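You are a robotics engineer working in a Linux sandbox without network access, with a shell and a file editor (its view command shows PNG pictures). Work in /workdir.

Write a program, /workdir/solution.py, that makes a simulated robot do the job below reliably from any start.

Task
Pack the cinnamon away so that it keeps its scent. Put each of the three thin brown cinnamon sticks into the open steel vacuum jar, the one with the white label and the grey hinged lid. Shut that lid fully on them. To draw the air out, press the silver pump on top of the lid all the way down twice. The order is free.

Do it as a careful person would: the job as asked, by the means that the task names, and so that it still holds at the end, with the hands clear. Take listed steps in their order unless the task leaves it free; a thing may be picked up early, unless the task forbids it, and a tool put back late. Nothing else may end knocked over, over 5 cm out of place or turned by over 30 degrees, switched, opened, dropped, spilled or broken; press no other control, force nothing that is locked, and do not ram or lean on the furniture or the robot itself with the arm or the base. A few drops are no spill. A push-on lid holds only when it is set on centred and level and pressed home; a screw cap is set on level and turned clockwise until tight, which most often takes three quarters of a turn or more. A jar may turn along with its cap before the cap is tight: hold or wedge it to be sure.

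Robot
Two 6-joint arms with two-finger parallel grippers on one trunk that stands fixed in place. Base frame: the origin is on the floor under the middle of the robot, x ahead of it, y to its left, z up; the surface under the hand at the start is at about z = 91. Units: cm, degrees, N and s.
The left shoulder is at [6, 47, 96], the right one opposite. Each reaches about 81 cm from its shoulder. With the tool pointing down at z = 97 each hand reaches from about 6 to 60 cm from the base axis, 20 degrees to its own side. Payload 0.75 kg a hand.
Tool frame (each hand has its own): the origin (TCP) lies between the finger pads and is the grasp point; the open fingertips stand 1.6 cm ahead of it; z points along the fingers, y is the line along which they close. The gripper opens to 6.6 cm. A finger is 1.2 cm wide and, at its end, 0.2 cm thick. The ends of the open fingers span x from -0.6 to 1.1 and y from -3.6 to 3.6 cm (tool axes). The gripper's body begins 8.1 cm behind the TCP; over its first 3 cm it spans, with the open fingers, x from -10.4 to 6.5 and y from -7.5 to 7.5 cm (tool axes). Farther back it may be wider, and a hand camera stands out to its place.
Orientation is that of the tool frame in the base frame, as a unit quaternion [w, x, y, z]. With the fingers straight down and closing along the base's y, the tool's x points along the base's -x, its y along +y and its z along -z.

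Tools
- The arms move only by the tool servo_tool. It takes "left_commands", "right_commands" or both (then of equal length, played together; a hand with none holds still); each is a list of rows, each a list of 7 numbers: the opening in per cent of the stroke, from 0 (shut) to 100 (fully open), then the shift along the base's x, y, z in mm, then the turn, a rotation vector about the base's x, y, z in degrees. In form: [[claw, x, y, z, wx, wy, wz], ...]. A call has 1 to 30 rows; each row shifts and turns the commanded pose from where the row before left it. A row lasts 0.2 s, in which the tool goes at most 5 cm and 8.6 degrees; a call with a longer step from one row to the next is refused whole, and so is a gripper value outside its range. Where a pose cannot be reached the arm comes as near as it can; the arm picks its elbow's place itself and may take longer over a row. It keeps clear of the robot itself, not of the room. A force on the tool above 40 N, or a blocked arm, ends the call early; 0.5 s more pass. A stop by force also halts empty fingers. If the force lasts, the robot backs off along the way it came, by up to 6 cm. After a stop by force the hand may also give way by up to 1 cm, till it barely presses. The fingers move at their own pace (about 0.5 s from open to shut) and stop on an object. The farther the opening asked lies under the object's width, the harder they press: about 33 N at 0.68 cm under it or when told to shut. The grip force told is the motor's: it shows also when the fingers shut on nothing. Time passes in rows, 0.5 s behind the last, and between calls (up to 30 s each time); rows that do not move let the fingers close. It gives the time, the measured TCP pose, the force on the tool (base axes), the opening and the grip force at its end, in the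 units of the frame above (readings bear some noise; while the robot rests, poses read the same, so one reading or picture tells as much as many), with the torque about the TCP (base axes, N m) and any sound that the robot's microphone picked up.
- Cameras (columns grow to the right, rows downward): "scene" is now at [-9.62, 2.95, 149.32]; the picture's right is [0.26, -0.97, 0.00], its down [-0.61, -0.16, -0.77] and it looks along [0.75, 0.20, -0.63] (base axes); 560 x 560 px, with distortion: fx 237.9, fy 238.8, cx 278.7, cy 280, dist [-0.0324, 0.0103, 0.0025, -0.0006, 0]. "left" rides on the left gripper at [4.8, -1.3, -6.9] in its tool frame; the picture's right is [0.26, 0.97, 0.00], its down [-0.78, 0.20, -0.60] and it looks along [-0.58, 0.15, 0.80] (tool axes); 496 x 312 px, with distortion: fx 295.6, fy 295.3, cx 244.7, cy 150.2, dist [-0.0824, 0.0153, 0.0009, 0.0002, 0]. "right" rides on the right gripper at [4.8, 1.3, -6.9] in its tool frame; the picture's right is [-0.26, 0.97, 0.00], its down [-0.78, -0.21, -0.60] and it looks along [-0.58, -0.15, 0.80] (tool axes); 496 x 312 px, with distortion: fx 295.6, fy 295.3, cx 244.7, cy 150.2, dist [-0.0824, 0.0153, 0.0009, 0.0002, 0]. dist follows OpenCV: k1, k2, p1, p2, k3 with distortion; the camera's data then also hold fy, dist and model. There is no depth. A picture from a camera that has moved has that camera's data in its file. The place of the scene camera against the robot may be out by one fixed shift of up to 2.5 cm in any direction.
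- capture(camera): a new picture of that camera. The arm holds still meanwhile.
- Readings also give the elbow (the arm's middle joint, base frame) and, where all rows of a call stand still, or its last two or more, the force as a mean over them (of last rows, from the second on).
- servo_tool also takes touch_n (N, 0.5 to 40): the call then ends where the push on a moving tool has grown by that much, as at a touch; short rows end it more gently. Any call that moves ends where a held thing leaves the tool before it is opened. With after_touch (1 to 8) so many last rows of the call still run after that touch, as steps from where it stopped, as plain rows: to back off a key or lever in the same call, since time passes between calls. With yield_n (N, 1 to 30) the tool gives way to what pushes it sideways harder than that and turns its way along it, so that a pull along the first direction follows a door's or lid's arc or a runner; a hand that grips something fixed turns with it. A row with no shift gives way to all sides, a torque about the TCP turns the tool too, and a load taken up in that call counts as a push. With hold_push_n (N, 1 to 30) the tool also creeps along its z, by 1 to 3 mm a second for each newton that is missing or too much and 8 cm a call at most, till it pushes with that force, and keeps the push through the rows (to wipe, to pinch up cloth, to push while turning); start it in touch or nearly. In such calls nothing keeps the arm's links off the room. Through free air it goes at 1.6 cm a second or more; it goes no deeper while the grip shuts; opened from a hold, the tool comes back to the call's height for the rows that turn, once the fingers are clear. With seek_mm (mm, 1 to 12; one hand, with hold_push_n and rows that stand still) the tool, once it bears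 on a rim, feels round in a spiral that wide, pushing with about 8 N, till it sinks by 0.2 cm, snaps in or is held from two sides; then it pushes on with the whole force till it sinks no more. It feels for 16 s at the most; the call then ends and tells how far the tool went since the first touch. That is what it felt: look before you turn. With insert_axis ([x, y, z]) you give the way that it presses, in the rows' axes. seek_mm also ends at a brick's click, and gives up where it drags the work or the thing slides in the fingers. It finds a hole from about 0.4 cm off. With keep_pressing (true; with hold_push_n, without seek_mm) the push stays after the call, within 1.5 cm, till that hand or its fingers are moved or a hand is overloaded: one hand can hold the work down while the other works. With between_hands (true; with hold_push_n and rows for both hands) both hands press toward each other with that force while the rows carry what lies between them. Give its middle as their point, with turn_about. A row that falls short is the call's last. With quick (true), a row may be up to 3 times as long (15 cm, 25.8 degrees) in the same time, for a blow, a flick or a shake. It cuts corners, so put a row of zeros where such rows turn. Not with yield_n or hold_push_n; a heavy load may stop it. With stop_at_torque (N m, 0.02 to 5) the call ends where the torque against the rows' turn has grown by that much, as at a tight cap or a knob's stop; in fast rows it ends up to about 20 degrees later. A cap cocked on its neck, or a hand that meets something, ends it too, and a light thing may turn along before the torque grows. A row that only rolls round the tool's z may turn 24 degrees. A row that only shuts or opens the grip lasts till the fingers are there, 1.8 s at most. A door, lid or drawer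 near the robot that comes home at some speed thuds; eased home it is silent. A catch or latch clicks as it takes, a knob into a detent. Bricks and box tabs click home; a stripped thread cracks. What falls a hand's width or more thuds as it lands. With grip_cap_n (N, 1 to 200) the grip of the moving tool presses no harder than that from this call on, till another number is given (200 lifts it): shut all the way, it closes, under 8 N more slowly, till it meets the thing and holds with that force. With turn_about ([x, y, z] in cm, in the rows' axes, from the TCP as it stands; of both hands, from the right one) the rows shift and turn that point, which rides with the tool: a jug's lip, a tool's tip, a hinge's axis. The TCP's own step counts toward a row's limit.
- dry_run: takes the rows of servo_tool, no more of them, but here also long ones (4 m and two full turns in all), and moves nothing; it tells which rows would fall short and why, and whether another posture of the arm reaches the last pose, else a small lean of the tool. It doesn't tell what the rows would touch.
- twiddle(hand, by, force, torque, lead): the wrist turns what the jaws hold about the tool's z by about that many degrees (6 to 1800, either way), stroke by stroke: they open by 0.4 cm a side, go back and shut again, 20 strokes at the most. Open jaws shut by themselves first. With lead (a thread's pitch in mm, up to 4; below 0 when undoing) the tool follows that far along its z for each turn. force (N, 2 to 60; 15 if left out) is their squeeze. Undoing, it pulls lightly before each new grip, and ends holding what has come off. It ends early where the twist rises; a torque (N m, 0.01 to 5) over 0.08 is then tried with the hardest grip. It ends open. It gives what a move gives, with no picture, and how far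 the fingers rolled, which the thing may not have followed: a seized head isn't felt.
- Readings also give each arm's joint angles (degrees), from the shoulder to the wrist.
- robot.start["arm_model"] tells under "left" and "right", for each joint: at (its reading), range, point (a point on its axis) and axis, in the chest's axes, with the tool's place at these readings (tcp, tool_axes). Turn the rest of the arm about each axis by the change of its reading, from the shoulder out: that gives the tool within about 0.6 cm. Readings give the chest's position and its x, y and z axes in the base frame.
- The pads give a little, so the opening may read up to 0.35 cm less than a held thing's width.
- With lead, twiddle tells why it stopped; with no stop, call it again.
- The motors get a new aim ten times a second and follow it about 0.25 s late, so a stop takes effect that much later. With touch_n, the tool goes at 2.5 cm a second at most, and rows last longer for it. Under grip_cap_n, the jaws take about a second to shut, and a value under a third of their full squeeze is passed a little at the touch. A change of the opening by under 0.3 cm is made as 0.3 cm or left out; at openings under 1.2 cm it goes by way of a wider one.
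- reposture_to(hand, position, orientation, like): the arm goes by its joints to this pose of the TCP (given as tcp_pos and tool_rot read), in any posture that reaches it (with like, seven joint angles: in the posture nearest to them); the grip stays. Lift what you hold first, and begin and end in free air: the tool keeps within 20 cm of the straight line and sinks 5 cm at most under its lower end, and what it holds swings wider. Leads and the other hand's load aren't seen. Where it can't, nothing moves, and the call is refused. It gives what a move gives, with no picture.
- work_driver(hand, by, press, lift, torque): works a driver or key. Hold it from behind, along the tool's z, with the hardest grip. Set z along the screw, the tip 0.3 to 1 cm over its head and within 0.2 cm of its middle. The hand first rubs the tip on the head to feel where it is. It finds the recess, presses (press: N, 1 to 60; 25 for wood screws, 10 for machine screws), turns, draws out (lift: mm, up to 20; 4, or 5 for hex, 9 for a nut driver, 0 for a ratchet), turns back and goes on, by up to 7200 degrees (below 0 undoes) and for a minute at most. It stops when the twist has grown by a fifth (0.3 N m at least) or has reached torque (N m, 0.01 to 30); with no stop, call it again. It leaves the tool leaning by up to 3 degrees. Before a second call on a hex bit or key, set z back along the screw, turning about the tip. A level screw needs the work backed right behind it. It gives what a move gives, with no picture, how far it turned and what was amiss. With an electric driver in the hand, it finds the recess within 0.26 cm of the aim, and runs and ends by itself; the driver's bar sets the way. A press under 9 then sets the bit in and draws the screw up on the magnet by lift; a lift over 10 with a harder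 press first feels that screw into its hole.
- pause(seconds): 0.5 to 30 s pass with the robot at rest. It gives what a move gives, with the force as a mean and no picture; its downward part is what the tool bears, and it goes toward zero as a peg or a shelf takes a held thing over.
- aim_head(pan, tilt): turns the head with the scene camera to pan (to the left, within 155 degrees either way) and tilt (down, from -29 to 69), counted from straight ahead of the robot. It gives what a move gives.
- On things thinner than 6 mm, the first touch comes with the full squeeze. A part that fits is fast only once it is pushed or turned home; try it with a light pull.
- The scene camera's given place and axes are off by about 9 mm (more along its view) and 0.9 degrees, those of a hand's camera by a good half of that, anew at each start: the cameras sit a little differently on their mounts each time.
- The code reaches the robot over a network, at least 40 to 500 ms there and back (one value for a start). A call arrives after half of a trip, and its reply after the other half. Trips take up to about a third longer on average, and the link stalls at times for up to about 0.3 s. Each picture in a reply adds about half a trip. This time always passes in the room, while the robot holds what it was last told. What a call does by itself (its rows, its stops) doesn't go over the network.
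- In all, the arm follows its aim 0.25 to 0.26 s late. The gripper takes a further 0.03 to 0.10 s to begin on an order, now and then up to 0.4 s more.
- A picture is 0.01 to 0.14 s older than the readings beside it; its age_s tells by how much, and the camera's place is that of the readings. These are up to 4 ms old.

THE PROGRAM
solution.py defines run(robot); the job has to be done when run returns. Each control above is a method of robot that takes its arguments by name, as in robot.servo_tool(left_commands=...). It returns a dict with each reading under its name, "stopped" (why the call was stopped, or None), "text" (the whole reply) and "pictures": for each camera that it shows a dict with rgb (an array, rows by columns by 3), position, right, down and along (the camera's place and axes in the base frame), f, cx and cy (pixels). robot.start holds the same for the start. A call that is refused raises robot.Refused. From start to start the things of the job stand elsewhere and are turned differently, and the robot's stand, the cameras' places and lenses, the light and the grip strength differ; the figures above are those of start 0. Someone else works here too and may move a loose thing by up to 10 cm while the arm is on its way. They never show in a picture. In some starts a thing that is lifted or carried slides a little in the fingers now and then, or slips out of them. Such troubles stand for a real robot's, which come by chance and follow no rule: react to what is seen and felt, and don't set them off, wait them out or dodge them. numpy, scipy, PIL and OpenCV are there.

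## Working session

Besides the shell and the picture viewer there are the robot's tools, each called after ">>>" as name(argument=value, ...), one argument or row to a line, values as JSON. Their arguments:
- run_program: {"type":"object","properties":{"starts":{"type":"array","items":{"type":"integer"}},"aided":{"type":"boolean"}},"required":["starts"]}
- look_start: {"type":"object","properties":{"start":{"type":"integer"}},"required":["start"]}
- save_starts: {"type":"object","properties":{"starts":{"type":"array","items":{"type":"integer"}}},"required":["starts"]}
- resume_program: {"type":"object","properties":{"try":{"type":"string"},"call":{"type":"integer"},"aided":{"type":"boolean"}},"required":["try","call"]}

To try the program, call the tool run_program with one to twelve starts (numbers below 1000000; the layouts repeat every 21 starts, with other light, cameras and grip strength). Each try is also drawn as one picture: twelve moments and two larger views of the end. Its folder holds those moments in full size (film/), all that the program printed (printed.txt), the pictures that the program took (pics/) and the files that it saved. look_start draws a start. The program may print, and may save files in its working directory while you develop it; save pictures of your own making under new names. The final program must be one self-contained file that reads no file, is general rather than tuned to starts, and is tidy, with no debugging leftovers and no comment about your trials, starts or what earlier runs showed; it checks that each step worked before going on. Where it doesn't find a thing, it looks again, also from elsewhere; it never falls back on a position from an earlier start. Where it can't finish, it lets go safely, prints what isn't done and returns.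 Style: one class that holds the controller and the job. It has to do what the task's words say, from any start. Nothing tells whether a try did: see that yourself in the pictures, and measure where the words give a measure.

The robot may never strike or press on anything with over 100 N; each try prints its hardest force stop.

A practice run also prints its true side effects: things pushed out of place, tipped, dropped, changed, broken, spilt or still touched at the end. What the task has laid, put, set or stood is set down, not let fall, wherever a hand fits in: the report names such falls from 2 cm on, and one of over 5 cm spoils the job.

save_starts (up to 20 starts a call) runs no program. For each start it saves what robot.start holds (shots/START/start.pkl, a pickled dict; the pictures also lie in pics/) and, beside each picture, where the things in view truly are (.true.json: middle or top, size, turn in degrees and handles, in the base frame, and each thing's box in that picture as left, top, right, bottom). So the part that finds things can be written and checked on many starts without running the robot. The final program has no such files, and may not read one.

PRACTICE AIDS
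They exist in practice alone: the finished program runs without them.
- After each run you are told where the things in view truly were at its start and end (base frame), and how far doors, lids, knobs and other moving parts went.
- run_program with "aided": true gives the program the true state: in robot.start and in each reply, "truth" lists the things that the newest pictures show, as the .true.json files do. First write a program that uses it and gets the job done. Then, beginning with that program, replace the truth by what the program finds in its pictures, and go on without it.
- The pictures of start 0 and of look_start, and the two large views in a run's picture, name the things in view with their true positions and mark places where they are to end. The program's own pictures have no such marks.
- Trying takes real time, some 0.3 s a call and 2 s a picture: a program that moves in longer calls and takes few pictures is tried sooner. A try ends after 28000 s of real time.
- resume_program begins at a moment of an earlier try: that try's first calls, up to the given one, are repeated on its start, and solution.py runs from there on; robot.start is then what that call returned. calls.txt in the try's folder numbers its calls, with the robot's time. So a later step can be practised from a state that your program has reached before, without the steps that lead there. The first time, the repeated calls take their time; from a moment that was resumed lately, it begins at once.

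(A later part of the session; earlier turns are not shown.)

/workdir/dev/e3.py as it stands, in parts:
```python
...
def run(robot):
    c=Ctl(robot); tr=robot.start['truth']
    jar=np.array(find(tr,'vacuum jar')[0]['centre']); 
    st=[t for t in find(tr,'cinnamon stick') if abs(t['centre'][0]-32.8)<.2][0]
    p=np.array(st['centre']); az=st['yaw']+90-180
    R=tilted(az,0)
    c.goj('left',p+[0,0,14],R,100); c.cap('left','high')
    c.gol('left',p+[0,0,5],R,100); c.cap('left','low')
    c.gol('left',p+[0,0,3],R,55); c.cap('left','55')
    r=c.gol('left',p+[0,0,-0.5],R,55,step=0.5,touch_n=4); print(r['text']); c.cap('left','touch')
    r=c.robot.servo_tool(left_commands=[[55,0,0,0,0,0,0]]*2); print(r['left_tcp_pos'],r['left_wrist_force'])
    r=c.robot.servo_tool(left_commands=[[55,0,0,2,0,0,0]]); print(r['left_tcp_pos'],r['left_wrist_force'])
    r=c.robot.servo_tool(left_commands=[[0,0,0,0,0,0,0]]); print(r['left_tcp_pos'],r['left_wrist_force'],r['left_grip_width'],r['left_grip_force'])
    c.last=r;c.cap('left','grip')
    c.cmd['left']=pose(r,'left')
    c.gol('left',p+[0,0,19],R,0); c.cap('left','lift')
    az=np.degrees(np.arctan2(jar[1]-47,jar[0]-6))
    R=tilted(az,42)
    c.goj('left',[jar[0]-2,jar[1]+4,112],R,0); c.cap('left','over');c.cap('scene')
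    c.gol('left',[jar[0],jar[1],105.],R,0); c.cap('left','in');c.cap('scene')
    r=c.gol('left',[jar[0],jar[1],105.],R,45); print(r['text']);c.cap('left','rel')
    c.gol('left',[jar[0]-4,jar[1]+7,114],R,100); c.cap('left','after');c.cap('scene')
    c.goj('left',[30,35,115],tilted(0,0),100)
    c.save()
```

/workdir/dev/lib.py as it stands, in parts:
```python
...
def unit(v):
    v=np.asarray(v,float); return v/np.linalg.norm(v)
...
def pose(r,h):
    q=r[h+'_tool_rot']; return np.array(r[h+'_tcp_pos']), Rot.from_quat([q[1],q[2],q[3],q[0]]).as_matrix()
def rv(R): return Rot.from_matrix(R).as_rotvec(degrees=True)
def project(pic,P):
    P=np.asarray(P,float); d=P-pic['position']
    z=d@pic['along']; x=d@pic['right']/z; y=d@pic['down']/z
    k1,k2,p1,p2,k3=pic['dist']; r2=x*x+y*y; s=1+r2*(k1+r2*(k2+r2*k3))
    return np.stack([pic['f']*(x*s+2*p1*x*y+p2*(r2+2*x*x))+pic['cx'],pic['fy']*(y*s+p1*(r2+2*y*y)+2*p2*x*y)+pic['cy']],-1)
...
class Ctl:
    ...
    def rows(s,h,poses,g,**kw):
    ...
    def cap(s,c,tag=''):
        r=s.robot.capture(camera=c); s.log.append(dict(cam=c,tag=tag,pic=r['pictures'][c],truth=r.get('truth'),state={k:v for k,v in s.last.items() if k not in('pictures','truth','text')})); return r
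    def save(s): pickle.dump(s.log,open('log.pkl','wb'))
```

```bash
cd /workdir
cat > dev/kin.py <<'E'
def ry(a):
    c,s=np.cos(a),np.sin(a);o=np.zeros_like(c)
    return np.stack([c,o,s,o,o+1,o,-s,o,c],-1).reshape(*np.shape(a),3,3)
def rz(a):
    c,s=np.cos(a),np.sin(a);o=np.zeros_like(c)
    return np.stack([c,-s,o,s,c,o,o,o,o+1],-1).reshape(*np.shape(a),3,3)
SG={'left':-1,'right':1}
L1,L2,L3,OFF=30.594,30.0,19.97,np.radians(11.31)
def fk(h,q):
    s=SG[h];q=np.radians(q);a=rz(s*q[...,0]);sh=np.array([6,-47.*s,96])
    el=sh+L1*(a@ry(q[...,1]+OFF))[...,2];f=a@ry(q[...,1]+q[...,2]);w=el+L2*f[...,2]
    R=f@rz(s*q[...,3])@ry(q[...,4])@rz(s*q[...,5]);return w+L3*R[...,2],R,el
def ik(h,p,R):
    s=SG[h];w=p-L3*R[...,2]-[6,-47.*s,96];d=np.linalg.norm(w,axis=-1)
    az=np.arctan2(w[...,1],w[...,0]);pol=np.arccos(w[...,2]/d)
    with np.errstate(invalid='ignore'):
        b=pol-np.arccos((L1**2+d*d-L2**2)/(2*L1*d));g=pol+np.arccos((L2**2+d*d-L1**2)/(2*L2*d))
    M=np.swapaxes(rz(az)@ry(g),-1,-2)@R
    return np.degrees(np.stack([s*az,b-OFF,g-b+OFF,s*np.arctan2(M[...,1,2],M[...,0,2]),np.arccos(np.clip(M[...,2,2],-1,1)),s*np.arctan2(M[...,2,1],-M[...,2,0])],-1)),d
def tilted(az,tilt,roll=0):
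    az,tilt,roll=np.broadcast_arrays(*[np.radians(np.asarray(v,float)) for v in (az,tilt,roll)])
    return rz(az)@ry(np.pi-tilt)@rz(roll)
E
cat > dev/e6.py <<'E'
def find(tr,name): return [t for t in tr if t['name']==name]
def run(robot):
    import io,contextlib
    with contextlib.redirect_stdout(io.StringIO()): run2(robot)
def run2(robot):
    c=Ctl(robot); tr=robot.start['truth']; jar=np.array(find(tr,'vacuum jar')[0]['centre'])
    rng=np.random.default_rng(int(robot.start['pictures']['scene']['f']*10)); D=[]
    def rec(h,tag):
        r=c.last; p,R=c.cmd[h]
        D.append(dict(h=h,tag=tag,cmd=c.cmd[h],qc=ik(h,p,R)[0],q=c.q[h].copy(),pose=pose(r,h),F=r[h+'_wrist_force'],T=r[h+'_torque'],t=r['t'],stop=[l for l in r['text'].split('\n') if 'reach' in l or 'stop' in l]))
    def goq(h,q1,g=100):
        q0=ik(h,*c.cmd[h])[0]; n=2
        while True:
            P,R,_=fk(h,q0+(q1-q0)*np.linspace(0,1,n+1)[:,None])
            if np.linalg.norm(np.diff(P,axis=0),axis=1).max()<3 and max(np.linalg.norm(rv(a@b.T)) for a,b in zip(R,R[1:]))<7.5: break
            n+=1
        c.rows(h,list(zip(P[1:],R[1:])),g); rec(h,'')
    for h in ('left','right'):
        s=SG[h]; home=c.q[h].copy(); az0=np.degrees(np.arctan2(jar[1]+47*s,jar[0]-6))
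        c.cap(h,'home')
        for k in range(3):
            while True:
                p=np.array([rng.uniform(25,45),-s*rng.uniform(25,40),rng.uniform(100,108)])
                R=tilted(s*rng.uniform(0,60),rng.uniform(0,35),rng.uniform(-60,60)); q,d=ik(h,p,R)
                if d<56 and 20<q[4]<120 and abs(q[3])<70: break
            goq(h,q)
            for sg in (1,-1): goq(h,q+sg*np.array([3,-3,-3,4,4,4])*rng.choice([-1,1],6)*[1,.8,.8,1,1,1])
        goq(h,home)
        for k in range(6):
            while True:
                R=tilted(az0+rng.uniform(-30,30),rng.uniform(20,60),rng.choice([0,0,90,-90,150])+rng.uniform(-25,25))
                look=R@unit([-.58,-.15*s,.8]); cam=jar+[0,0,8]-look*rng.uniform(20,32)+rng.normal(0,1.5,3)
                p=cam-R@[4.8,1.3*s,-6.9]; q,d=ik(h,p,R)
                if not(d<57 and 20<q[4]<120 and abs(q[3])<90 and abs(q[5])<165): continue
                P,RR,_=fk(h,c.q[h]+(q-c.q[h])*np.linspace(0,1,12)[:,None])
                pts=P[:,None]+np.array([[0,3.5,1.6],[0,-3.5,1.6],[0,7.5,-8],[0,-7.5,-8],[6.5,0,-7],[-10.4,0,-9]])@RR.transpose(0,2,1)
                rr=np.linalg.norm(pts[...,:2]-jar[:2],axis=-1)
                if np.all(((rr>15)|(pts[...,2]>120.5))&(pts[...,2]>106)): break
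            goq(h,q); c.cap(h,'jar')
            goq(h,q+np.array([2,-3,-3,4,4,4])*[rng.choice([-1,1]),1,rng.choice([0.8,1]),rng.choice([-1,1]),rng.choice([-1,1]),rng.choice([-1,1])])
            if k==0: c.cap(h,'jar')
        goq(h,home,50); c.cap(h,'half'); goq(h,home,15); c.cap(h,'15')
    c.save();pickle.dump(D,open('D.pkl','wb'))
E
cat dev/lib.py dev/kin.py dev/e6.py > solution.py; cat dev/lib.py dev/kin.py > dev/base.py; python3 -c "
import sys; sys.path.insert(0,'dev')
from base import *
D=pickle.load(open('runs/007_start5/D.pkl','rb'))
print(np.mean([fk('left',d['q'])[0]-d['pose'][0] for d in D],0), np.std([fk('left',d['q'])[0]-d['pose'][0] for d in D],0), np.abs([ik('left',*d['pose'])[0]-d['q'] for d in D]).max(0))
"
```

```text
[ 0.02294773 -0.02512555  0.00420128] [0.02312652 0.02215033 0.03610873] [0.1337436  0.2110172  0.3469971  0.17416063 0.26405273 0.21753645]
```

>>> run_program(
  starts=[0,7,9,14],
  aided=true,
)

```text
start 0: the simulator could not run this start; take another

start 7: the program ran to its end; ended at 87 s after 68 calls; force stops 0; side effects: none; picture: runs/008_start7/film.png
truly, at the start (base frame, cm): cinnamon stick middle [45.7, 22.8, 91.4], turned -87.0 degrees; vacuum jar middle [40.3, -0.8, 97.5], turned 6.0 degrees; cinnamon stick middle [46.9, 15.1, 91.4], turned 28.0 degrees; cinnamon stick middle [37.9, -17.4, 91.4], turned -28.0 degrees; vacuum jar lid middle [39.4, 8.3, 109.6], turned to 110.0 degrees (shut 0.0, open 110.0); vacuum jar pump middle [39.0, 11.6, 108.3], slid to -0.0 (shut 0.0, open 2.0); bread slice middle [38.3, -48.5, 92.9]; bread board middle [38.5, -42.0, 91.6], turned 90.0 degrees; bread slice middle [38.3, -35.5, 92.9]; sponge middle [38.0, 35.0, 92.5]; toaster browning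 dial middle [51.2, -48.0, 94.8], turned to 100.0 degrees (shut 0.0, open 250.0); toaster cancel button middle [51.5, -42.0, 94.8], slid to -0.0 (shut 0.0, open 0.2); toaster lever middle [62.1, -45.0, 103.6], slid to -0.0 (shut 0.0, open 7.6); toaster middle [65.2, -45.0, 100.5], turned -90.0 degrees; spray bottle middle [43.0, 84.0, 104.5], turned -150.0 degrees; spray bottle trigger middle [46.2, 85.8, 113.5], turned to -0.0 degrees (shut 0.0, open 20.0)
truly, at the end (base frame, cm): cinnamon stick middle [45.7, 22.8, 91.4], turned -87.0 degrees; vacuum jar middle [40.3, -0.8, 97.5], turned 6.0 degrees; cinnamon stick middle [46.9, 15.1, 91.4], turned 28.0 degrees; cinnamon stick middle [37.9, -17.4, 91.4], turned -28.0 degrees; vacuum jar lid middle [39.4, 8.3, 109.6], turned to 110.0 degrees (shut 0.0, open 110.0); vacuum jar pump middle [39.0, 11.6, 108.3], slid to -0.0 (shut 0.0, open 2.0); bread slice middle [38.3, -48.5, 92.9]; bread board middle [38.5, -42.0, 91.6], turned 90.0 degrees; bread slice middle [38.3, -35.5, 92.9]; sponge middle [38.0, 35.0, 92.5]; toaster browning dial middle [51.2, -48.0, 94.8], turned to 100.0 degrees (shut 0.0, open 250.0); toaster lever middle [62.1, -45.0, 103.6], slid to -0.0 (shut 0.0, open 7.6); toaster middle [65.2, -45.0, 100.5], turned -90.0 degrees; spray bottle middle [43.0, 84.0, 104.5], turned -150.0 degrees; spray bottle trigger middle [46.2, 85.8, 113.5], turned to -0.0 degrees (shut 0.0, open 20.0); bread bin lid middle [69.8, 61.0, 104.8], turned to -0.0 degrees (shut 0.0, open 98.0)
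truly, parts that move: vacuum jar lid turns from 0 (shut) to 110 (open) degrees: 110 at the start, 110 to 110 on the way, 110 at the end; vacuum jar pump slides from 0 (shut) to 20 (open) mm: -0 at the start, -0 to -0 on the way, -0 at the end; toaster browning dial turns from 0 (shut) to 250 (open) degrees: 100 at the start, 100 to 100 on the way, 100 at the end; toaster cancel button slides from 0 (shut) to 2 (open) mm: -0 at the start, -0 to -0 on the way, -0 at the end; toaster lever slides from 0 (shut) to 76 (open) mm: -0 at the start, -0 to -0 on the way, -0 at the end; spray bottle trigger turns from 0 (shut) to 20 (open) degrees: -0 at the start, -0 to -0 on the way, -0 at the end; dishwasher program dial turns from 0 (shut) to 240 (open) degrees: 0 at the start, 0 to 0 on the way, 0 at the end; sandwich press plate turns from 0 (shut) to 100 (open) degrees: -0 at the start, -0 to -0 on the way, -0 at the end

start 9: the simulator could not run this start; take another

start 14: the simulator could not run this start; take another
```

```bash
cd /workdir; ls runs; cat > dev/fake.py <<'E'
import sys,signal,json; sys.path.insert(0,'.')
import solution as S, pickle, numpy as np
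from scipy.spatial.transform import Rotation as Rot
class Fake:
    def __init__(s,n):
        s.start=pickle.load(open(f'shots/{n}/start.pkl','rb')); s.start['truth']=json.load(open(f'shots/{n}/pics/000_scene.true.json'))['things']
        s.r=dict(s.start); s.P={h:list(S.pose(s.start,h)) for h in('left','right')}
    def capture(s,camera): return s.start
    def servo_tool(s,**k):
        for h in s.P:
            for row in k.get(h+'_commands',[]):
                s.P[h]=[s.P[h][0]+np.array(row[1:4])/10,Rot.from_rotvec(row[4:],degrees=True).as_matrix()@s.P[h][1]]
            q=S.ik(h,*s.P[h])[0]; s.r[h+'_joint angles']=np.insert(q,2,0); s.r[h+'_tcp_pos']=s.P[h][0]
        return dict(s.r)
def alarm(*a): raise TimeoutError
signal.signal(signal.SIGALRM,alarm)
for n in (0,7,9,14):
    signal.alarm(20)
    try: S.run(Fake(n)); print(n,'ok')
    except TimeoutError: print(n,'endless')
E
python3 dev/fake.py; rm -f log.pkl D.pkl
```

```text
003_start2
004_start2
005_start2
006_start2
007_start5
008_start0
008_start14
008_start7
008_start9
0 ok
7 ok
9 endless
14 endless
```

```bash
cd /workdir
ls runs/008_start0 runs/008_start9 runs/008_start7; ls runs/008_start0/pics runs/008_start9/pics runs/008_start14/pics | head -40; ps aux --sort=-%cpu | head -5; stat -c '%y %n' runs/00[5678]* runs/008_start7/* 
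cat > dev/watchdog.py <<'E'
import threading as _th, os as _os, time as _tm
def _dog():
    t0=_tm.time()
    while _tm.time()-t0<WATCH_S: _tm.sleep(5)
    print('WATCHDOG',flush=True); _os._exit(3)
WATCH_S=900
_th.Thread(target=_dog,daemon=True).start()
E
python3 - <<'E'
import sys; sys.path.insert(0,'dev')
from base import *
np.set_printoptions(suppress=True,linewidth=200,formatter={'float':lambda x:'%6.2f'%x})
D=pickle.load(open('runs/008_start7/D.pkl','rb'))
pq={}
for d in D:
    h=d['h']; p,R,el=fk(h,d['q']); sh=np.array([6,-47*SG[h]]); w=p-20*R[:,2]
    if h in pq: print(h[0],'e',d['q']-d['qc'],'dq',np.round(d['q']-pq[h]).astype(int),'r %.0f %.0f'%(np.linalg.norm(w[:2]-sh),np.linalg.norm(p[:2]-sh)),int(np.linalg.norm(d['F'])),*d['stop'])
    pq[h]=d['q']
E
```

```text
runs/008_start0:
pics
printed.txt
solution.py

runs/008_start7:
D.pkl
calls.txt
film
film.png
log.pkl
pics
printed.txt
solution.py

runs/008_start9:
pics
printed.txt
solution.py
runs/008_start0/pics:
000_left.json
000_left.png
000_right.json
000_right.png
000_scene.json
000_scene.png
001_left.json
001_left.png
017_left.json
017_left.png
019_left.json
019_left.png
021_left.json
021_left.png
025_left.json
025_left.png
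029_left.json
029_left.png
032_left.json
032_left.png
036_left.json
036_left.png
040_left.json
040_left.png
042_left.json
042_left.png
043_right.json
043_right.png
058_right.json
058_right.png
060_right.json
060_right.png
063_right.json
063_right.png

runs/008_start14/pics:
000_left.json
000_left.png
000_right.json
USER       PID %CPU %MEM    VSZ   RSS TTY      STAT START   TIME COMMAND
root         1  0.3  0.3  65044 12844 ?        S<Ll Dec26   1:39 /process_api --firecracker-init --addr 0.0.0.0:2024 --max-ws-buffer-size 32768 --block-local-connections --log-vsock-port 5002 --control-vsock-port 5001 --listen-vsock-port 2024 --tcp-readiness-only --auth-required
root      1718  0.1  0.0      0     0 ?        I    06:57   0:00 [kdamond.0]
root      1565  0.0  0.0      0     0 ?        I    Dec26   0:02 [kworker/0:2-virtio_vsock]
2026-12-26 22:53:02.320501313 +0000 runs/005_start2
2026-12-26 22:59:17.376484470 +0000 runs/006_start2
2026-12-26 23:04:50.300469518 +0000 runs/007_start5
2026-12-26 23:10:17.620454819 +0000 runs/008_start0
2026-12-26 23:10:14.584454955 +0000 runs/008_start14
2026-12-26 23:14:33.828443313 +0000 runs/008_start7
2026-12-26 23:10:17.004454846 +0000 runs/008_start9
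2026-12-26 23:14:09.313540622 +0000 runs/008_start7/D.pkl
1970-01-01 00:00:00.000000000 +0000 runs/008_start7/calls.txt
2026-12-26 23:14:33.800443314 +0000 runs/008_start7/film
1970-01-01 00:00:00.000000000 +0000 runs/008_start7/film.png
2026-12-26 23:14:09.308444414 +0000 runs/008_start7/log.pkl
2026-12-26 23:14:09.259570955 +0000 runs/008_start7/pics
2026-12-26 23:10:17.061574395 +0000 runs/008_start7/printed.txt
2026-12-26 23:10:16.515195752 +0000 runs/008_start7/solution.py
l e [ -0.19   0.54   0.54   0.78   0.44  -0.12] dq [ 2 -2 -2 -3  4 -4] r 22 31 10
l e [  0.61   0.44  -0.16   0.28   0.64  -0.42] dq [-5  0  4  0 -8  8] r 22 32 13
l e [  0.52  -1.09   0.81  -0.66   0.31   0.18] dq [-21   1  -3  16   3   5] r 22 32 12
l e [ -0.58  -1.09   0.21   0.64   0.01  -0.52] dq [ 2  2  2 -3  4 -5] r 23 30 4
l e [ -0.08   0.91   0.91   0.14   0.41  -0.42] dq [-6 -3 -4  8 -8  0] r 22 34 7
l e [ -0.11  -0.38   0.61   0.24  -0.44  -0.40] dq [ 21   7 -17 -15  40  24] r 27 29 14
l e [ -0.01  -0.48  -0.29  -0.26   0.46  -0.20] dq [ 3  2  2  4 -3  4] r 28 30 6
l e [  0.19  -0.48  -0.09  -0.36  -0.34   0.10] dq [0 0 0 0 7 0] r 28 27 5
l e [  0.80   1.17   0.58   0.08  -0.60   0.42] dq [-39  -3 -18  -4  20 -11] r 25 25 7
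l e [ -0.28  -0.38  -0.03   0.06   0.23  -0.02] dq [ 49   4  16  12 -62 -20] r 29 42 6
l e [  0.12   1.42   0.77   0.46  -0.37  -0.22] dq [-2 -1 -2 -4  3  4] r 28 41 9
l e [  0.03  -0.15   0.58   0.08   0.41  -0.16] dq [ 34   9   0 -52  -2 100] r 32 45 14
l e [  0.33   1.85   0.38  -0.72   0.61   0.14] dq [ 2 -1 -3  3  4  4] r 32 44 9
l e [ -0.02   1.34   0.08   0.71   0.46  -0.44] dq [ -39   -9   -1   35   -1 -168] r 27 41 7
l e [  0.18   1.74  -0.02   0.41   1.36  -0.44] dq [-2 -3 -2  4 -3 -4] r 26 41 6
l e [  0.02  -0.47   1.04   0.13  -0.42  -0.30] dq [21 11 -5 -8 21 90] r 32 40 15
l e [  0.52   1.23   1.04   0.43  -0.42   0.20] dq [-2 -1 -3 -4  4 -4] r 31 40 8
l e [ -0.07   1.65  -0.70  -0.29   1.23  -0.04] dq [ -47    1    9   62  -19 -152] r 32 45 14
l e [ -0.57   1.75   0.40   0.31   1.53  -0.44] dq [ 2 -3 -1 -3 -4  4] r 30 45 7
l e [ -0.11   1.00   0.05   0.16  -0.11  -0.32] dq [ 40  -3   2 -46   9 145] r 28 40 12
l e [  0.49   1.20   0.95   0.06   0.39   0.38] dq [-1 -3 -2 -4 -4 -3] r 27 40 5
l e [  1.10   1.07   0.18  -0.32  -0.10   0.22] dq [-55  -1  -9   5  54   4] r 25 24 8
l e [  0.80   0.97   0.08  -0.12  -0.00   0.32] dq [0 0 0 0 0 0] r 25 24 5
r e [ -1.56   0.95  -0.52   0.68   0.16  -1.86] dq [ 2 -2  2  4  3  3] r 19 22 12
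r e [ -0.46   0.85   0.48   1.18   0.66  -0.66] dq [-5  0 -4 -8 -8 -7] r 19 26 6
r e [ -0.68  -0.52  -0.27   0.53   0.04  -1.37] dq [-3  4  0 12  3 11] r 21 26 5
r e [ -0.68   1.08   0.33   0.73   0.94  -0.67] dq [-3 -1 -2  4 -3 -3] r 21 28 6
r e [  0.02   0.68  -0.47   1.03   0.54  -0.57] dq [ 1  0  4 -8  0  8] r 20 26 13
r e [ -0.50  -1.12   1.78   0.38   0.01  -0.95] dq [ 20  10 -10  -2 -11  40] r 26 35 14
r e [ -0.40  -0.82   1.48   0.18  -0.69  -0.25] dq [ 3  3 -3  4  3 -3] r 27 35 14
r e [ -0.30  -0.32  -0.02   0.48   0.01  -0.55] dq [ 0  0  3  0 -7  0] r 27 36 7
r e [  0.26   0.90   0.81   0.10  -0.52  -0.18] dq [-35  -2 -23  -9  54  18] r 25 24 8
r e [  0.09   0.62  -0.04  -0.41   0.04   0.21] dq [ 69   0  17 -18 -53  24] r 26 38 11
r e [  0.49   1.22   0.76  -0.61  -0.36   0.21] dq [-2 -2 -2  4  4  4] r 25 36 9
r e [  0.06  -0.39   1.08  -0.07  -0.94   0.26] dq [-14  12 -21  13  20 -41] r 31 39 18
r e [  0.06   1.61   0.78   0.43  -0.54  -0.04] dq [-2 -1 -3 -4  4 -4] r 29 37 9
r e [  0.31   1.06   0.14  -0.04   0.47  -0.01] dq [ 28  -1  26 -35 -28  78] r 30 41 17
r e [  0.71   0.86   1.84  -1.14   0.17   0.99] dq [-2 -3 -1  3 -4 -3] r 29 41 8
r e [  0.93   0.74   0.26  -1.46   0.38   1.52] dq [-15  -7   6  28  -5 -25] r 25 38 15
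r e [  0.13   0.84   1.46  -0.46  -0.12   0.82] dq [ 1 -3 -2 -3 -4 -5] r 23 39 7
r e [  0.45  -0.50  -0.24  -0.37   0.23   0.53] dq [ 17   8   1 -30  11  31] r 28 40 7
r e [  0.35   1.40   0.66  -1.07   0.13   0.83] dq [ 2 -1 -2  3  4 -4] r 27 39 9
r e [  1.03   0.38  -0.28  -2.41   1.05   1.82] dq [-28   5 -26  52  -6  55] r 29 45 17
r e [  0.83   2.28  -0.88  -2.71   1.15   2.02] dq [ 2 -1 -3  4  4  4] r 27 44 10
r e [  0.46   1.00  -0.49   0.20  -0.32   0.62] dq [ -58   -6    9  -17   54 -114] r 25 25 15
r e [  0.16   1.00  -0.39   0.20  -0.22   0.42] dq [0 0 0 0 0 0] r 25 25 13
```

```bash
cd /workdir
cat > dev/data.py <<'E'
import json,glob,cv2,pickle,numpy as np,os
def loadpic(f):
    d=json.load(open(f[:-4]+'.json'));d={k:(np.array(v) if isinstance(v,list) else v) for k,v in d.items()}
    d['rgb']=cv2.imread(f)[...,::-1].copy(); d['file']=f; return d
def truth(n):
    n%=21; th={}
    for m in (n,n+21):
        for f in glob.glob(f'/workdir/shots/{m}/pics/*.true.json'):
            for t in json.load(open(f))['things']: th[(t['name'],tuple(t['centre']))]=t
    th=list(th.values()); j=[t for t in th if t['name']=='vacuum jar'][0]; l=[t for t in th if t['name']=='vacuum jar lid'][0]
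    d=np.array(l['handles'][0][:2])-j['centre'][:2]
    return dict(jar=np.array([*j['centre'][:2],np.degrees(np.arctan2(d[1],d[0])),110.]),sticks=[np.array([*t['centre'][:2],(t['yaw']+90)%180]) for t in th if 'cinn' in t['name']],things=th)
def montage(T,cols,name='/workdir/dev/m.png'):
    T=list(T)
    while len(T)%cols: T.append(T[0]*0)
    cv2.imwrite(name,np.vstack([np.hstack(T[i:i+cols]) for i in range(0,len(T),cols)])[...,::-1])
E
python3 - <<'E'
import sys; sys.path.insert(0,'dev')
from data import *
T=[]
for n in (0,9,14):
    fs=[f for f in sorted(glob.glob(f'runs/008_start{n}/pics/*.png')) if int(os.path.basename(f)[:3])>5]
    print(n,[os.path.basename(f) for f in fs])
    T+=[loadpic(f)['rgb'] for f in fs[1:4]]
L=pickle.load(open('runs/006_start2/log.pkl','rb'))
T+=[l['pic']['rgb'] for l in L if l['cam']!='scene'][1:4]
montage(T,3)
E
```

```text
0 ['017_left.png', '019_left.png', '021_left.png', '025_left.png', '029_left.png', '032_left.png', '036_left.png', '040_left.png', '042_left.png', '043_right.png', '058_right.png', '060_right.png', '063_right.png']
9 ['016_left.png', '018_left.png', '020_left.png', '024_left.png', '027_left.png', '031_left.png', '034_left.png', '038_left.png', '040_left.png', '041_right.png', '056_right.png', '058_right.png']
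14 ['017_left.png', '019_left.png', '021_left.png', '026_left.png']
```

View /workdir/dev/m.png

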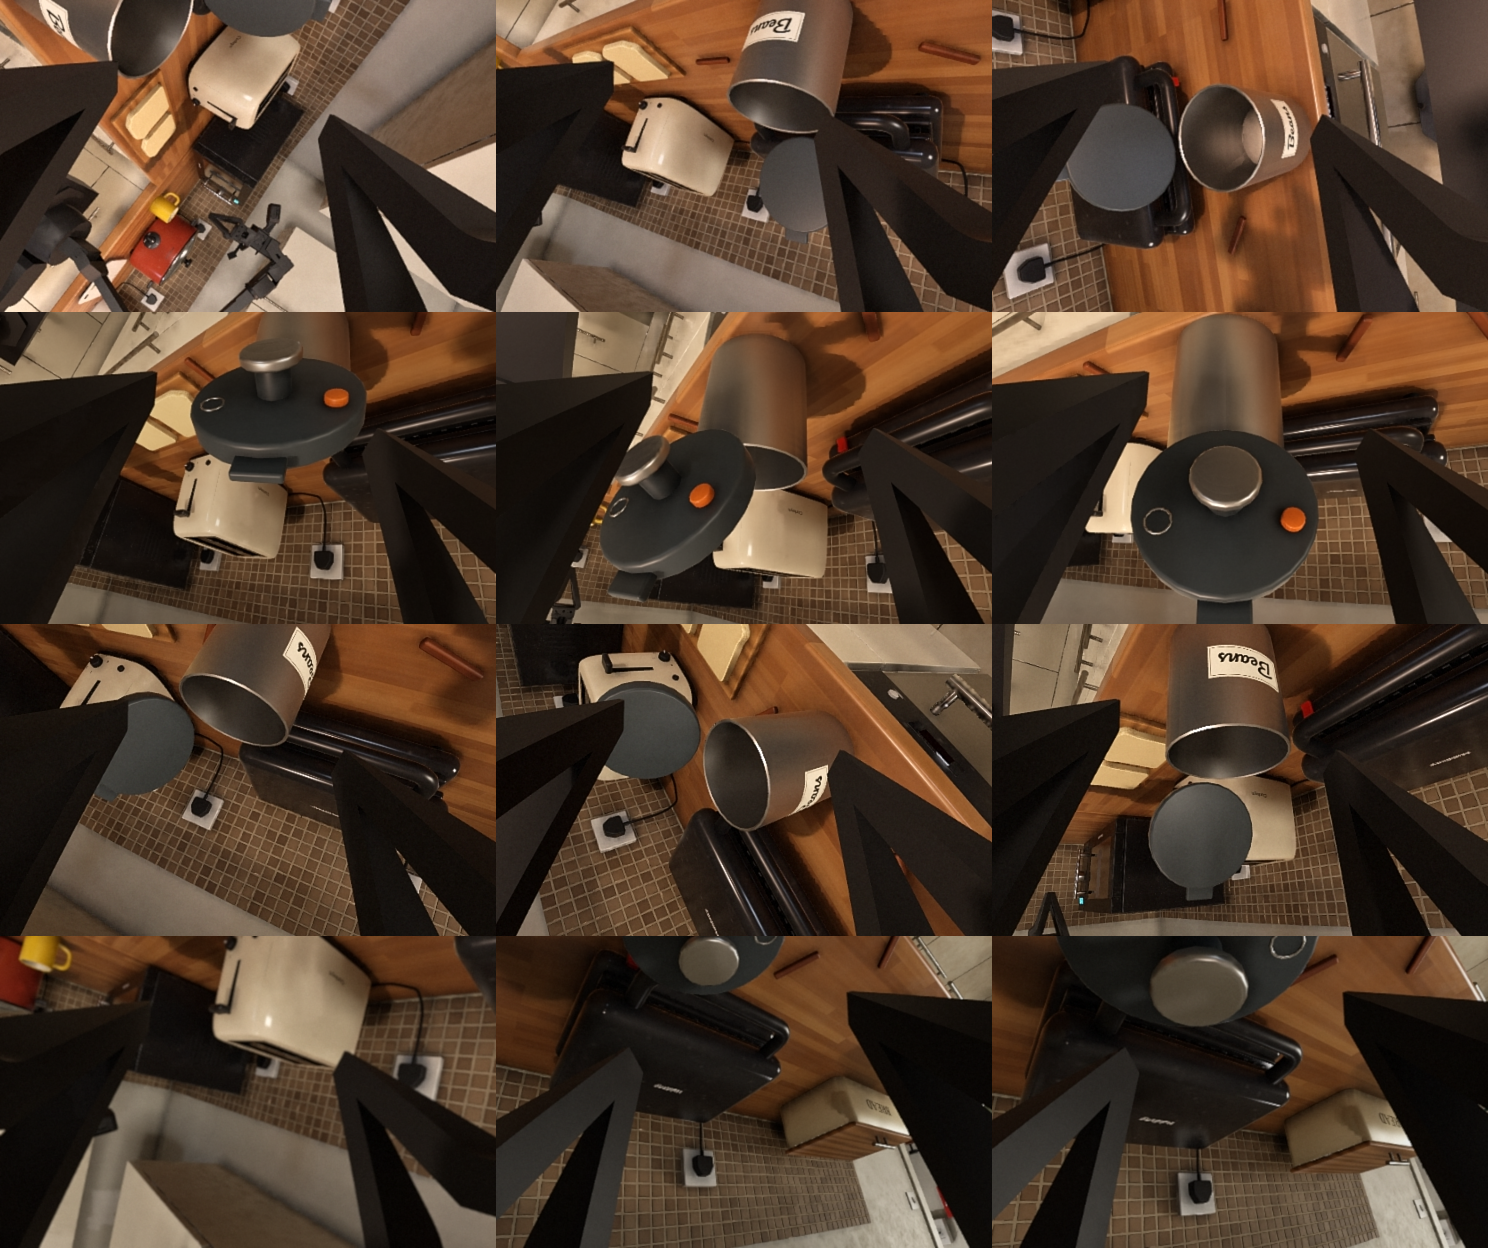

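```bash
cd /workdir
cat > dev/vis.py <<'E'
import sys; sys.path.insert(0,'/workdir/dev')
from base import *
from data import *
def view(pic):
    return dict(rgb=pic['rgb'],pos=np.array(pic['position'],float),axes=np.array([pic['right'],pic['down'],pic['along']]),f=np.array([pic['f'],pic['fy']]),c=np.array([pic['cx'],pic['cy']]),dist=pic['dist'])
def proj(v,P):
    d=(P-v['pos'])@v['axes'].T; xy=d[...,:2]/np.maximum(d[...,2:],0.3)
    k1,k2,p1,p2,_=v['dist']; r2=np.minimum((xy**2).sum(-1,keepdims=True),2.5)
    t=np.array([p2,p1]); xy=xy*(1+r2*(k1+r2*k2)+2*np.clip(xy@t,-.01,.01)[...,None])+r2*t
    return xy*v['f']+v['c']
def edges(v,blur,soft=1.0):
    im=cv2.GaussianBlur(np.log(v['rgb'].astype(np.float32)+20),(0,0),0.8)
    gx,gy=cv2.Sobel(im,-1,1,0)/8,cv2.Sobel(im,-1,0,1)/8
    e=(gx*gx+gy*gy).sum(2); floor=soft*(0.03**2*3+2*np.median(e))
    m=np.dstack([(gx*gx-gy*gy).sum(2),2*(gx*gy).sum(2)])/np.sqrt((e+floor)*(e+30*floor))[...,None]*np.float32(1)
    m=np.dstack([(gx*gx-gy*gy).sum(2),2*(gx*gy).sum(2)])/(e+floor)[...,None]
    return cv2.GaussianBlur(m.astype(np.float32),(0,0),blur)
def sample(m,uv):
    sh=uv.shape[:-1]; uv=uv.reshape(-1,sh[-1],2).astype(np.float32)
    return cv2.remap(m,uv,None,cv2.INTER_LINEAR).reshape(*sh,-1)
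def score(v,m,P,T):
    a=proj(v,P); t=proj(v,P+0.05*T)-a; t/=np.linalg.norm(t,axis=-1,keepdims=True)+1e-9
    s=sample(m,a); return s[...,0]*(t[...,1]**2-t[...,0]**2)-s[...,1]*2*t[...,0]*t[...,1]
E
cat > dev/fing.py <<'E'
from vis import *
from scipy.optimize import minimize
V=[]
for n in range(40):
    d=pickle.load(open(f'/workdir/shots/{n}/start.pkl','rb'))
    for h in ('left','right'):
        v=view(d['pictures'][h]); p,R=pose(d,h); v['pos']=R.T@(v['pos']-p); v['axes']=v['axes']@R; v['w']=6.6; V.append(v)
for f in ('004_start2','005_start2','006_start2','008_start7'):
    for l in pickle.load(open(f'/workdir/runs/{f}/log.pkl','rb')):
        h=l['cam']
        if h!='scene' and 3<l['state'][h+'_grip_width']<5:
            v=view(l['pic']); p,R=pose(l['state'],h); v['pos']=R.T@(v['pos']-p); v['axes']=v['axes']@R; v['w']=l['state'][h+'_grip_width']; V.append(v)
print(np.mean([v['pos'] for v in V[:80:2]],0),np.std([v['pos'] for v in V[:80:2]],0),np.mean([v['pos'] for v in V[1:80:2]],0))
def model(g,w):
    ax,bx,ty,th,cx,cy,dx,dy=g; P=[];T=[]
    for s in (-1,1):
        A=np.array([ax,w/2+ty+th,1.6]);A2=np.array([ax,w/2+ty,1.6]);B=np.array([bx,w/2+ty,1.6]);C=np.array([cx,w/2+cy,-1]);D=np.array([dx,w/2+dy,-2.5])
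        for a,b,n in ((A,C,16),(A2,B,8),(B,D,20)):
            a=a*[1,s,1];b=b*[1,s,1];P+=list(a+(b-a)*np.linspace(.08,.92,n)[:,None]);T+=[unit(b-a)]*n
    return np.array(P),np.array(T)
rng=np.random.default_rng(0)
def fit(v,g):
    P,T=model(g,v['w']); o=np.zeros(3)
    for blur,sp,n in ((5,.6,1200),(3,.2,300),(1.5,.08,200),(.7,.03,200)):
        m=v.setdefault(blur,edges(v,blur)); c=o+rng.normal(0,sp,(n,3)); c[0]=o
        s=score(v,m,P-c[:,None],T).mean(1)-.01*(c**2).sum(1); o=c[s.argmax()]
    return o,s.max()
g=np.array([.85,-.3,0,.15,1.6,1.0,-1.7,0])
for it in range(5):
    F=[fit(v,g) for v in V]; O=np.array([f[0] for f in F]); S=np.array([f[1] for f in F])
    print(g.round(2),'score',np.percentile(S,[0,10,50]).round(2),'mean',O[:80:2].mean(0).round(2),O[1:80:2].mean(0).round(2),'sd',O[:80].std(0).round(2))
    b=[3,3,1.5,1.5,.7][it]
    def cost(g):
        M={w:model(g,w) for w in set(v['w'] for v in V)}
        return -np.mean([score(v,v[b],M[v['w']][0]-o,M[v['w']][1]).mean() for v,o in zip(V,O)])
    if it<4: g=minimize(cost,g,method='Powell',options=dict(maxfev=500,xtol=1e-2),bounds=[(x-.5,x+.5) for x in g]).x
T_=[]
for i in list(np.argsort(S)[:4])+[0,len(V)-1]:
    v=V[i]; im=((v['rgb']/255.)**.6*255).astype(np.uint8)
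    for u in proj(v,model(g,v['w'])[0]-O[i]): cv2.circle(im,tuple(u.round().astype(int)),1,(0,255,0),-1)
    cv2.putText(im,f'{i} {S[i]:.2f} {O[i].round(2)}',(4,16),0,.5,(255,255,0)); T_.append(im)
montage(T_,3)
E
cd dev; timeout 500 python3 fing.py
```

```text
[ 4.77740218 -1.26508998 -6.8837016 ] [0.09803882 0.09407704 0.05857363] [ 4.77005026  1.26886821 -7.02051234]
[ 0.85 -0.3   0.    0.15  1.6   1.   -1.7   0.  ] score [0.28 0.36 0.43] mean [-0.27  0.09  0.79] [-0.16 -0.15  0.75] sd [0.43 0.35 0.47]
[ 0.8  -0.16 -0.21  0.63  1.56  0.96 -1.76  0.24] score [0.41 0.51 0.71] mean [-0.23  0.04  0.82] [-0.16 -0.11  0.69] sd [0.42 0.41 0.55]
[ 0.82  0.1  -0.31  0.65  1.53  1.02 -1.83  0.3 ] score [0.44 0.71 0.83] mean [-0.21  0.08  0.82] [-0.19 -0.1   0.77] sd [0.43 0.39 0.49]
[ 0.86  0.09 -0.31  0.55  1.5   1.03 -1.62  0.21] score [0.4  0.71 0.87] mean [-0.2   0.07  0.77] [-0.19 -0.14  0.74] sd [0.44 0.35 0.48]
[ 0.88  0.1  -0.31  0.49  1.51  1.01 -1.54  0.18] score [0.41 0.66 0.88] mean [-0.21  0.1   0.77] [-0.19 -0.17  0.77] sd [0.42 0.36 0.45]
```

View /workdir/dev/m.png

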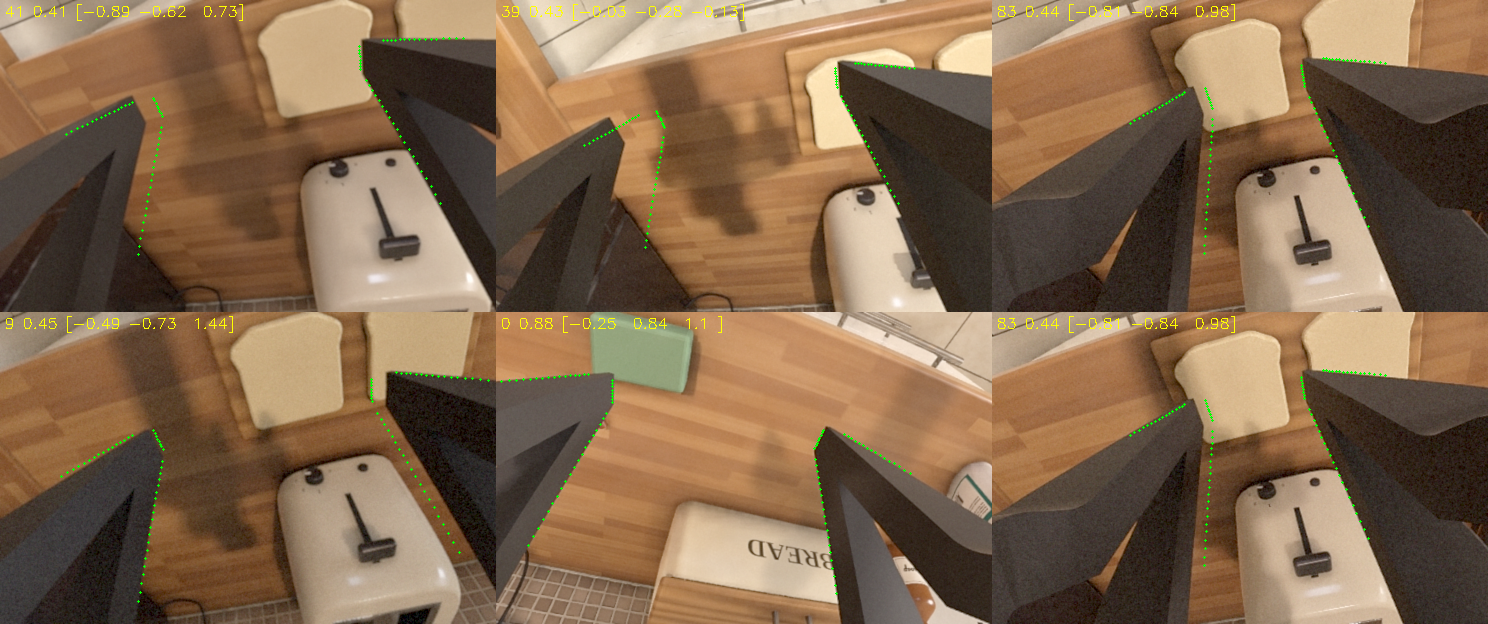

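```bash
cd /workdir/dev; python3 - <<'E'
s=open('fing.py').read()
a=s.index('def model');b=s.index('T_=[]')
s=s[:a]+'''def model(g,w):
    ax,bx,ty,th,cx,cy,dx,dy,tz=g; P=[];T=[]
    for s in (-1,1):
        A=np.array([ax,w/2+ty+th,tz]);A2=np.array([ax,w/2+ty,tz]);B=np.array([bx,w/2+ty,tz]);C=np.array([cx,w/2+cy,-1]);D=np.array([dx,w/2+dy,-2.5])
        for a,b,n in ((A,C,10),(A2,B,5),(B,D,12)):
            a=a*[1,s,1];b=b*[1,s,1];P+=list(a+(b-a)*np.linspace(.08,.92,n)[:,None]);T+=[unit(b-a)]*n
    return np.array(P),np.array(T)
def grid(*ax): return np.stack(np.meshgrid(*ax,indexing='ij'),-1).reshape(-1,len(ax))
def fit(v,g):
    P,T=model(g,v['w']); o=np.zeros(3)
    for blur,st,n in ((4,.18,8),(3,.1,2),(1.5,.05,2),(.7,.025,2)):
        if blur not in v: v[blur]=edges(v,blur)
        k=np.arange(-n,n+1)*st; c=o+grid(k,k,k[::2]*1.3 if n>2 else k*2)@v['axes']
        s=score(v,v[blur],P-c[:,None],T).mean(1); o=c[s.argmax()]
    return o,s.max()
g=np.array([1.05,.1,0.0,.2,1.7,1.1,-1.5,0.2,.9])
for it in range(5):
    F=[fit(v,g) for v in V]; O=np.array([f[0] for f in F]); S=np.array([f[1] for f in F])
    print(g.round(2),'score',np.percentile(S,[0,10,50]).round(2),'mean',O[:80:2].mean(0).round(2),O[1:80:2].mean(0).round(2),'sd',O[:80].std(0).round(2),flush=True)
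    b=[3,3,1.5,1.5,.7][it]
    if it==4: break
    mu=O[:80].mean(0)*[1,0,1]; O=O-mu; g=g-[mu[0],mu[0],0,0,mu[0],0,mu[0],0,mu[2]]
    def cost(g):
        M={w:model(g,w) for w in set(v['w'] for v in V)}
        return -np.mean([score(v,v[b],M[v['w']][0]-o,M[v['w']][1]).mean() for v,o in zip(V,O)])
    lim=[(x-.4,x+.4) for x in g]; lim[3]=(.1,.25)
    g=minimize(cost,g,method='Powell',options=dict(maxfev=500,xtol=1e-2),bounds=lim).x
print(O[80:].round(2),S[80:].round(2),O[4:6].round(2),O[14:16].round(2))
'''+s[b:]
open('fing.py','w').write(s.replace('[:4])+[0,len(V)-1]','[:3])'))
E
timeout 550 python3 fing.py
```

```text
[ 4.77740218 -1.26508998 -6.8837016 ] [0.09803882 0.09407704 0.05857363] [ 4.77005026  1.26886821 -7.02051234]
[ 1.05  0.1   0.    0.2   1.7   1.1  -1.5   0.2   0.9 ] score [0.32 0.36 0.41] mean [0.11 0.05 0.07] [ 0.11 -0.07  0.12] sd [0.49 0.37 0.61]
[ 0.95  0.14 -0.16  0.24  1.49  0.93 -1.34  0.26  1.2 ] score [0.79 0.83 0.88] mean [-0.    0.05 -0.01] [-0.01 -0.1   0.05] sd [0.48 0.36 0.54]
[ 0.93  0.09 -0.13  0.24  1.48  0.94 -1.23  0.21  1.22] score [0.8  0.84 0.89] mean [ 0.    0.04 -0.06] [-0.01 -0.1   0.01] sd [0.48 0.36 0.54]
[ 0.95  0.07 -0.13  0.24  1.48  0.93 -1.22  0.21  1.24] score [0.81 0.85 0.9 ] mean [ 0.01  0.04 -0.04] [-0.   -0.1   0.02] sd [0.48 0.36 0.53]
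[ 0.95  0.07 -0.12  0.24  1.48  0.94 -1.23  0.21  1.24] score [0.81 0.85 0.9 ] mean [ 0.01  0.04 -0.04] [-0.   -0.1   0.02] sd [0.48 0.36 0.53]
[[-0.3   0.08  0.54]
 [-0.08 -0.11 -0.14]
 [ 0.07  0.2   1.06]
 [-0.78 -0.69  0.66]] [0.84 0.81 0.88 0.85] [[-0.05 -0.09 -0.39]
 [-0.57 -0.18  0.6 ]] [[ 0.28  0.19  0.69]
 [-0.59 -0.69  0.27]]
```

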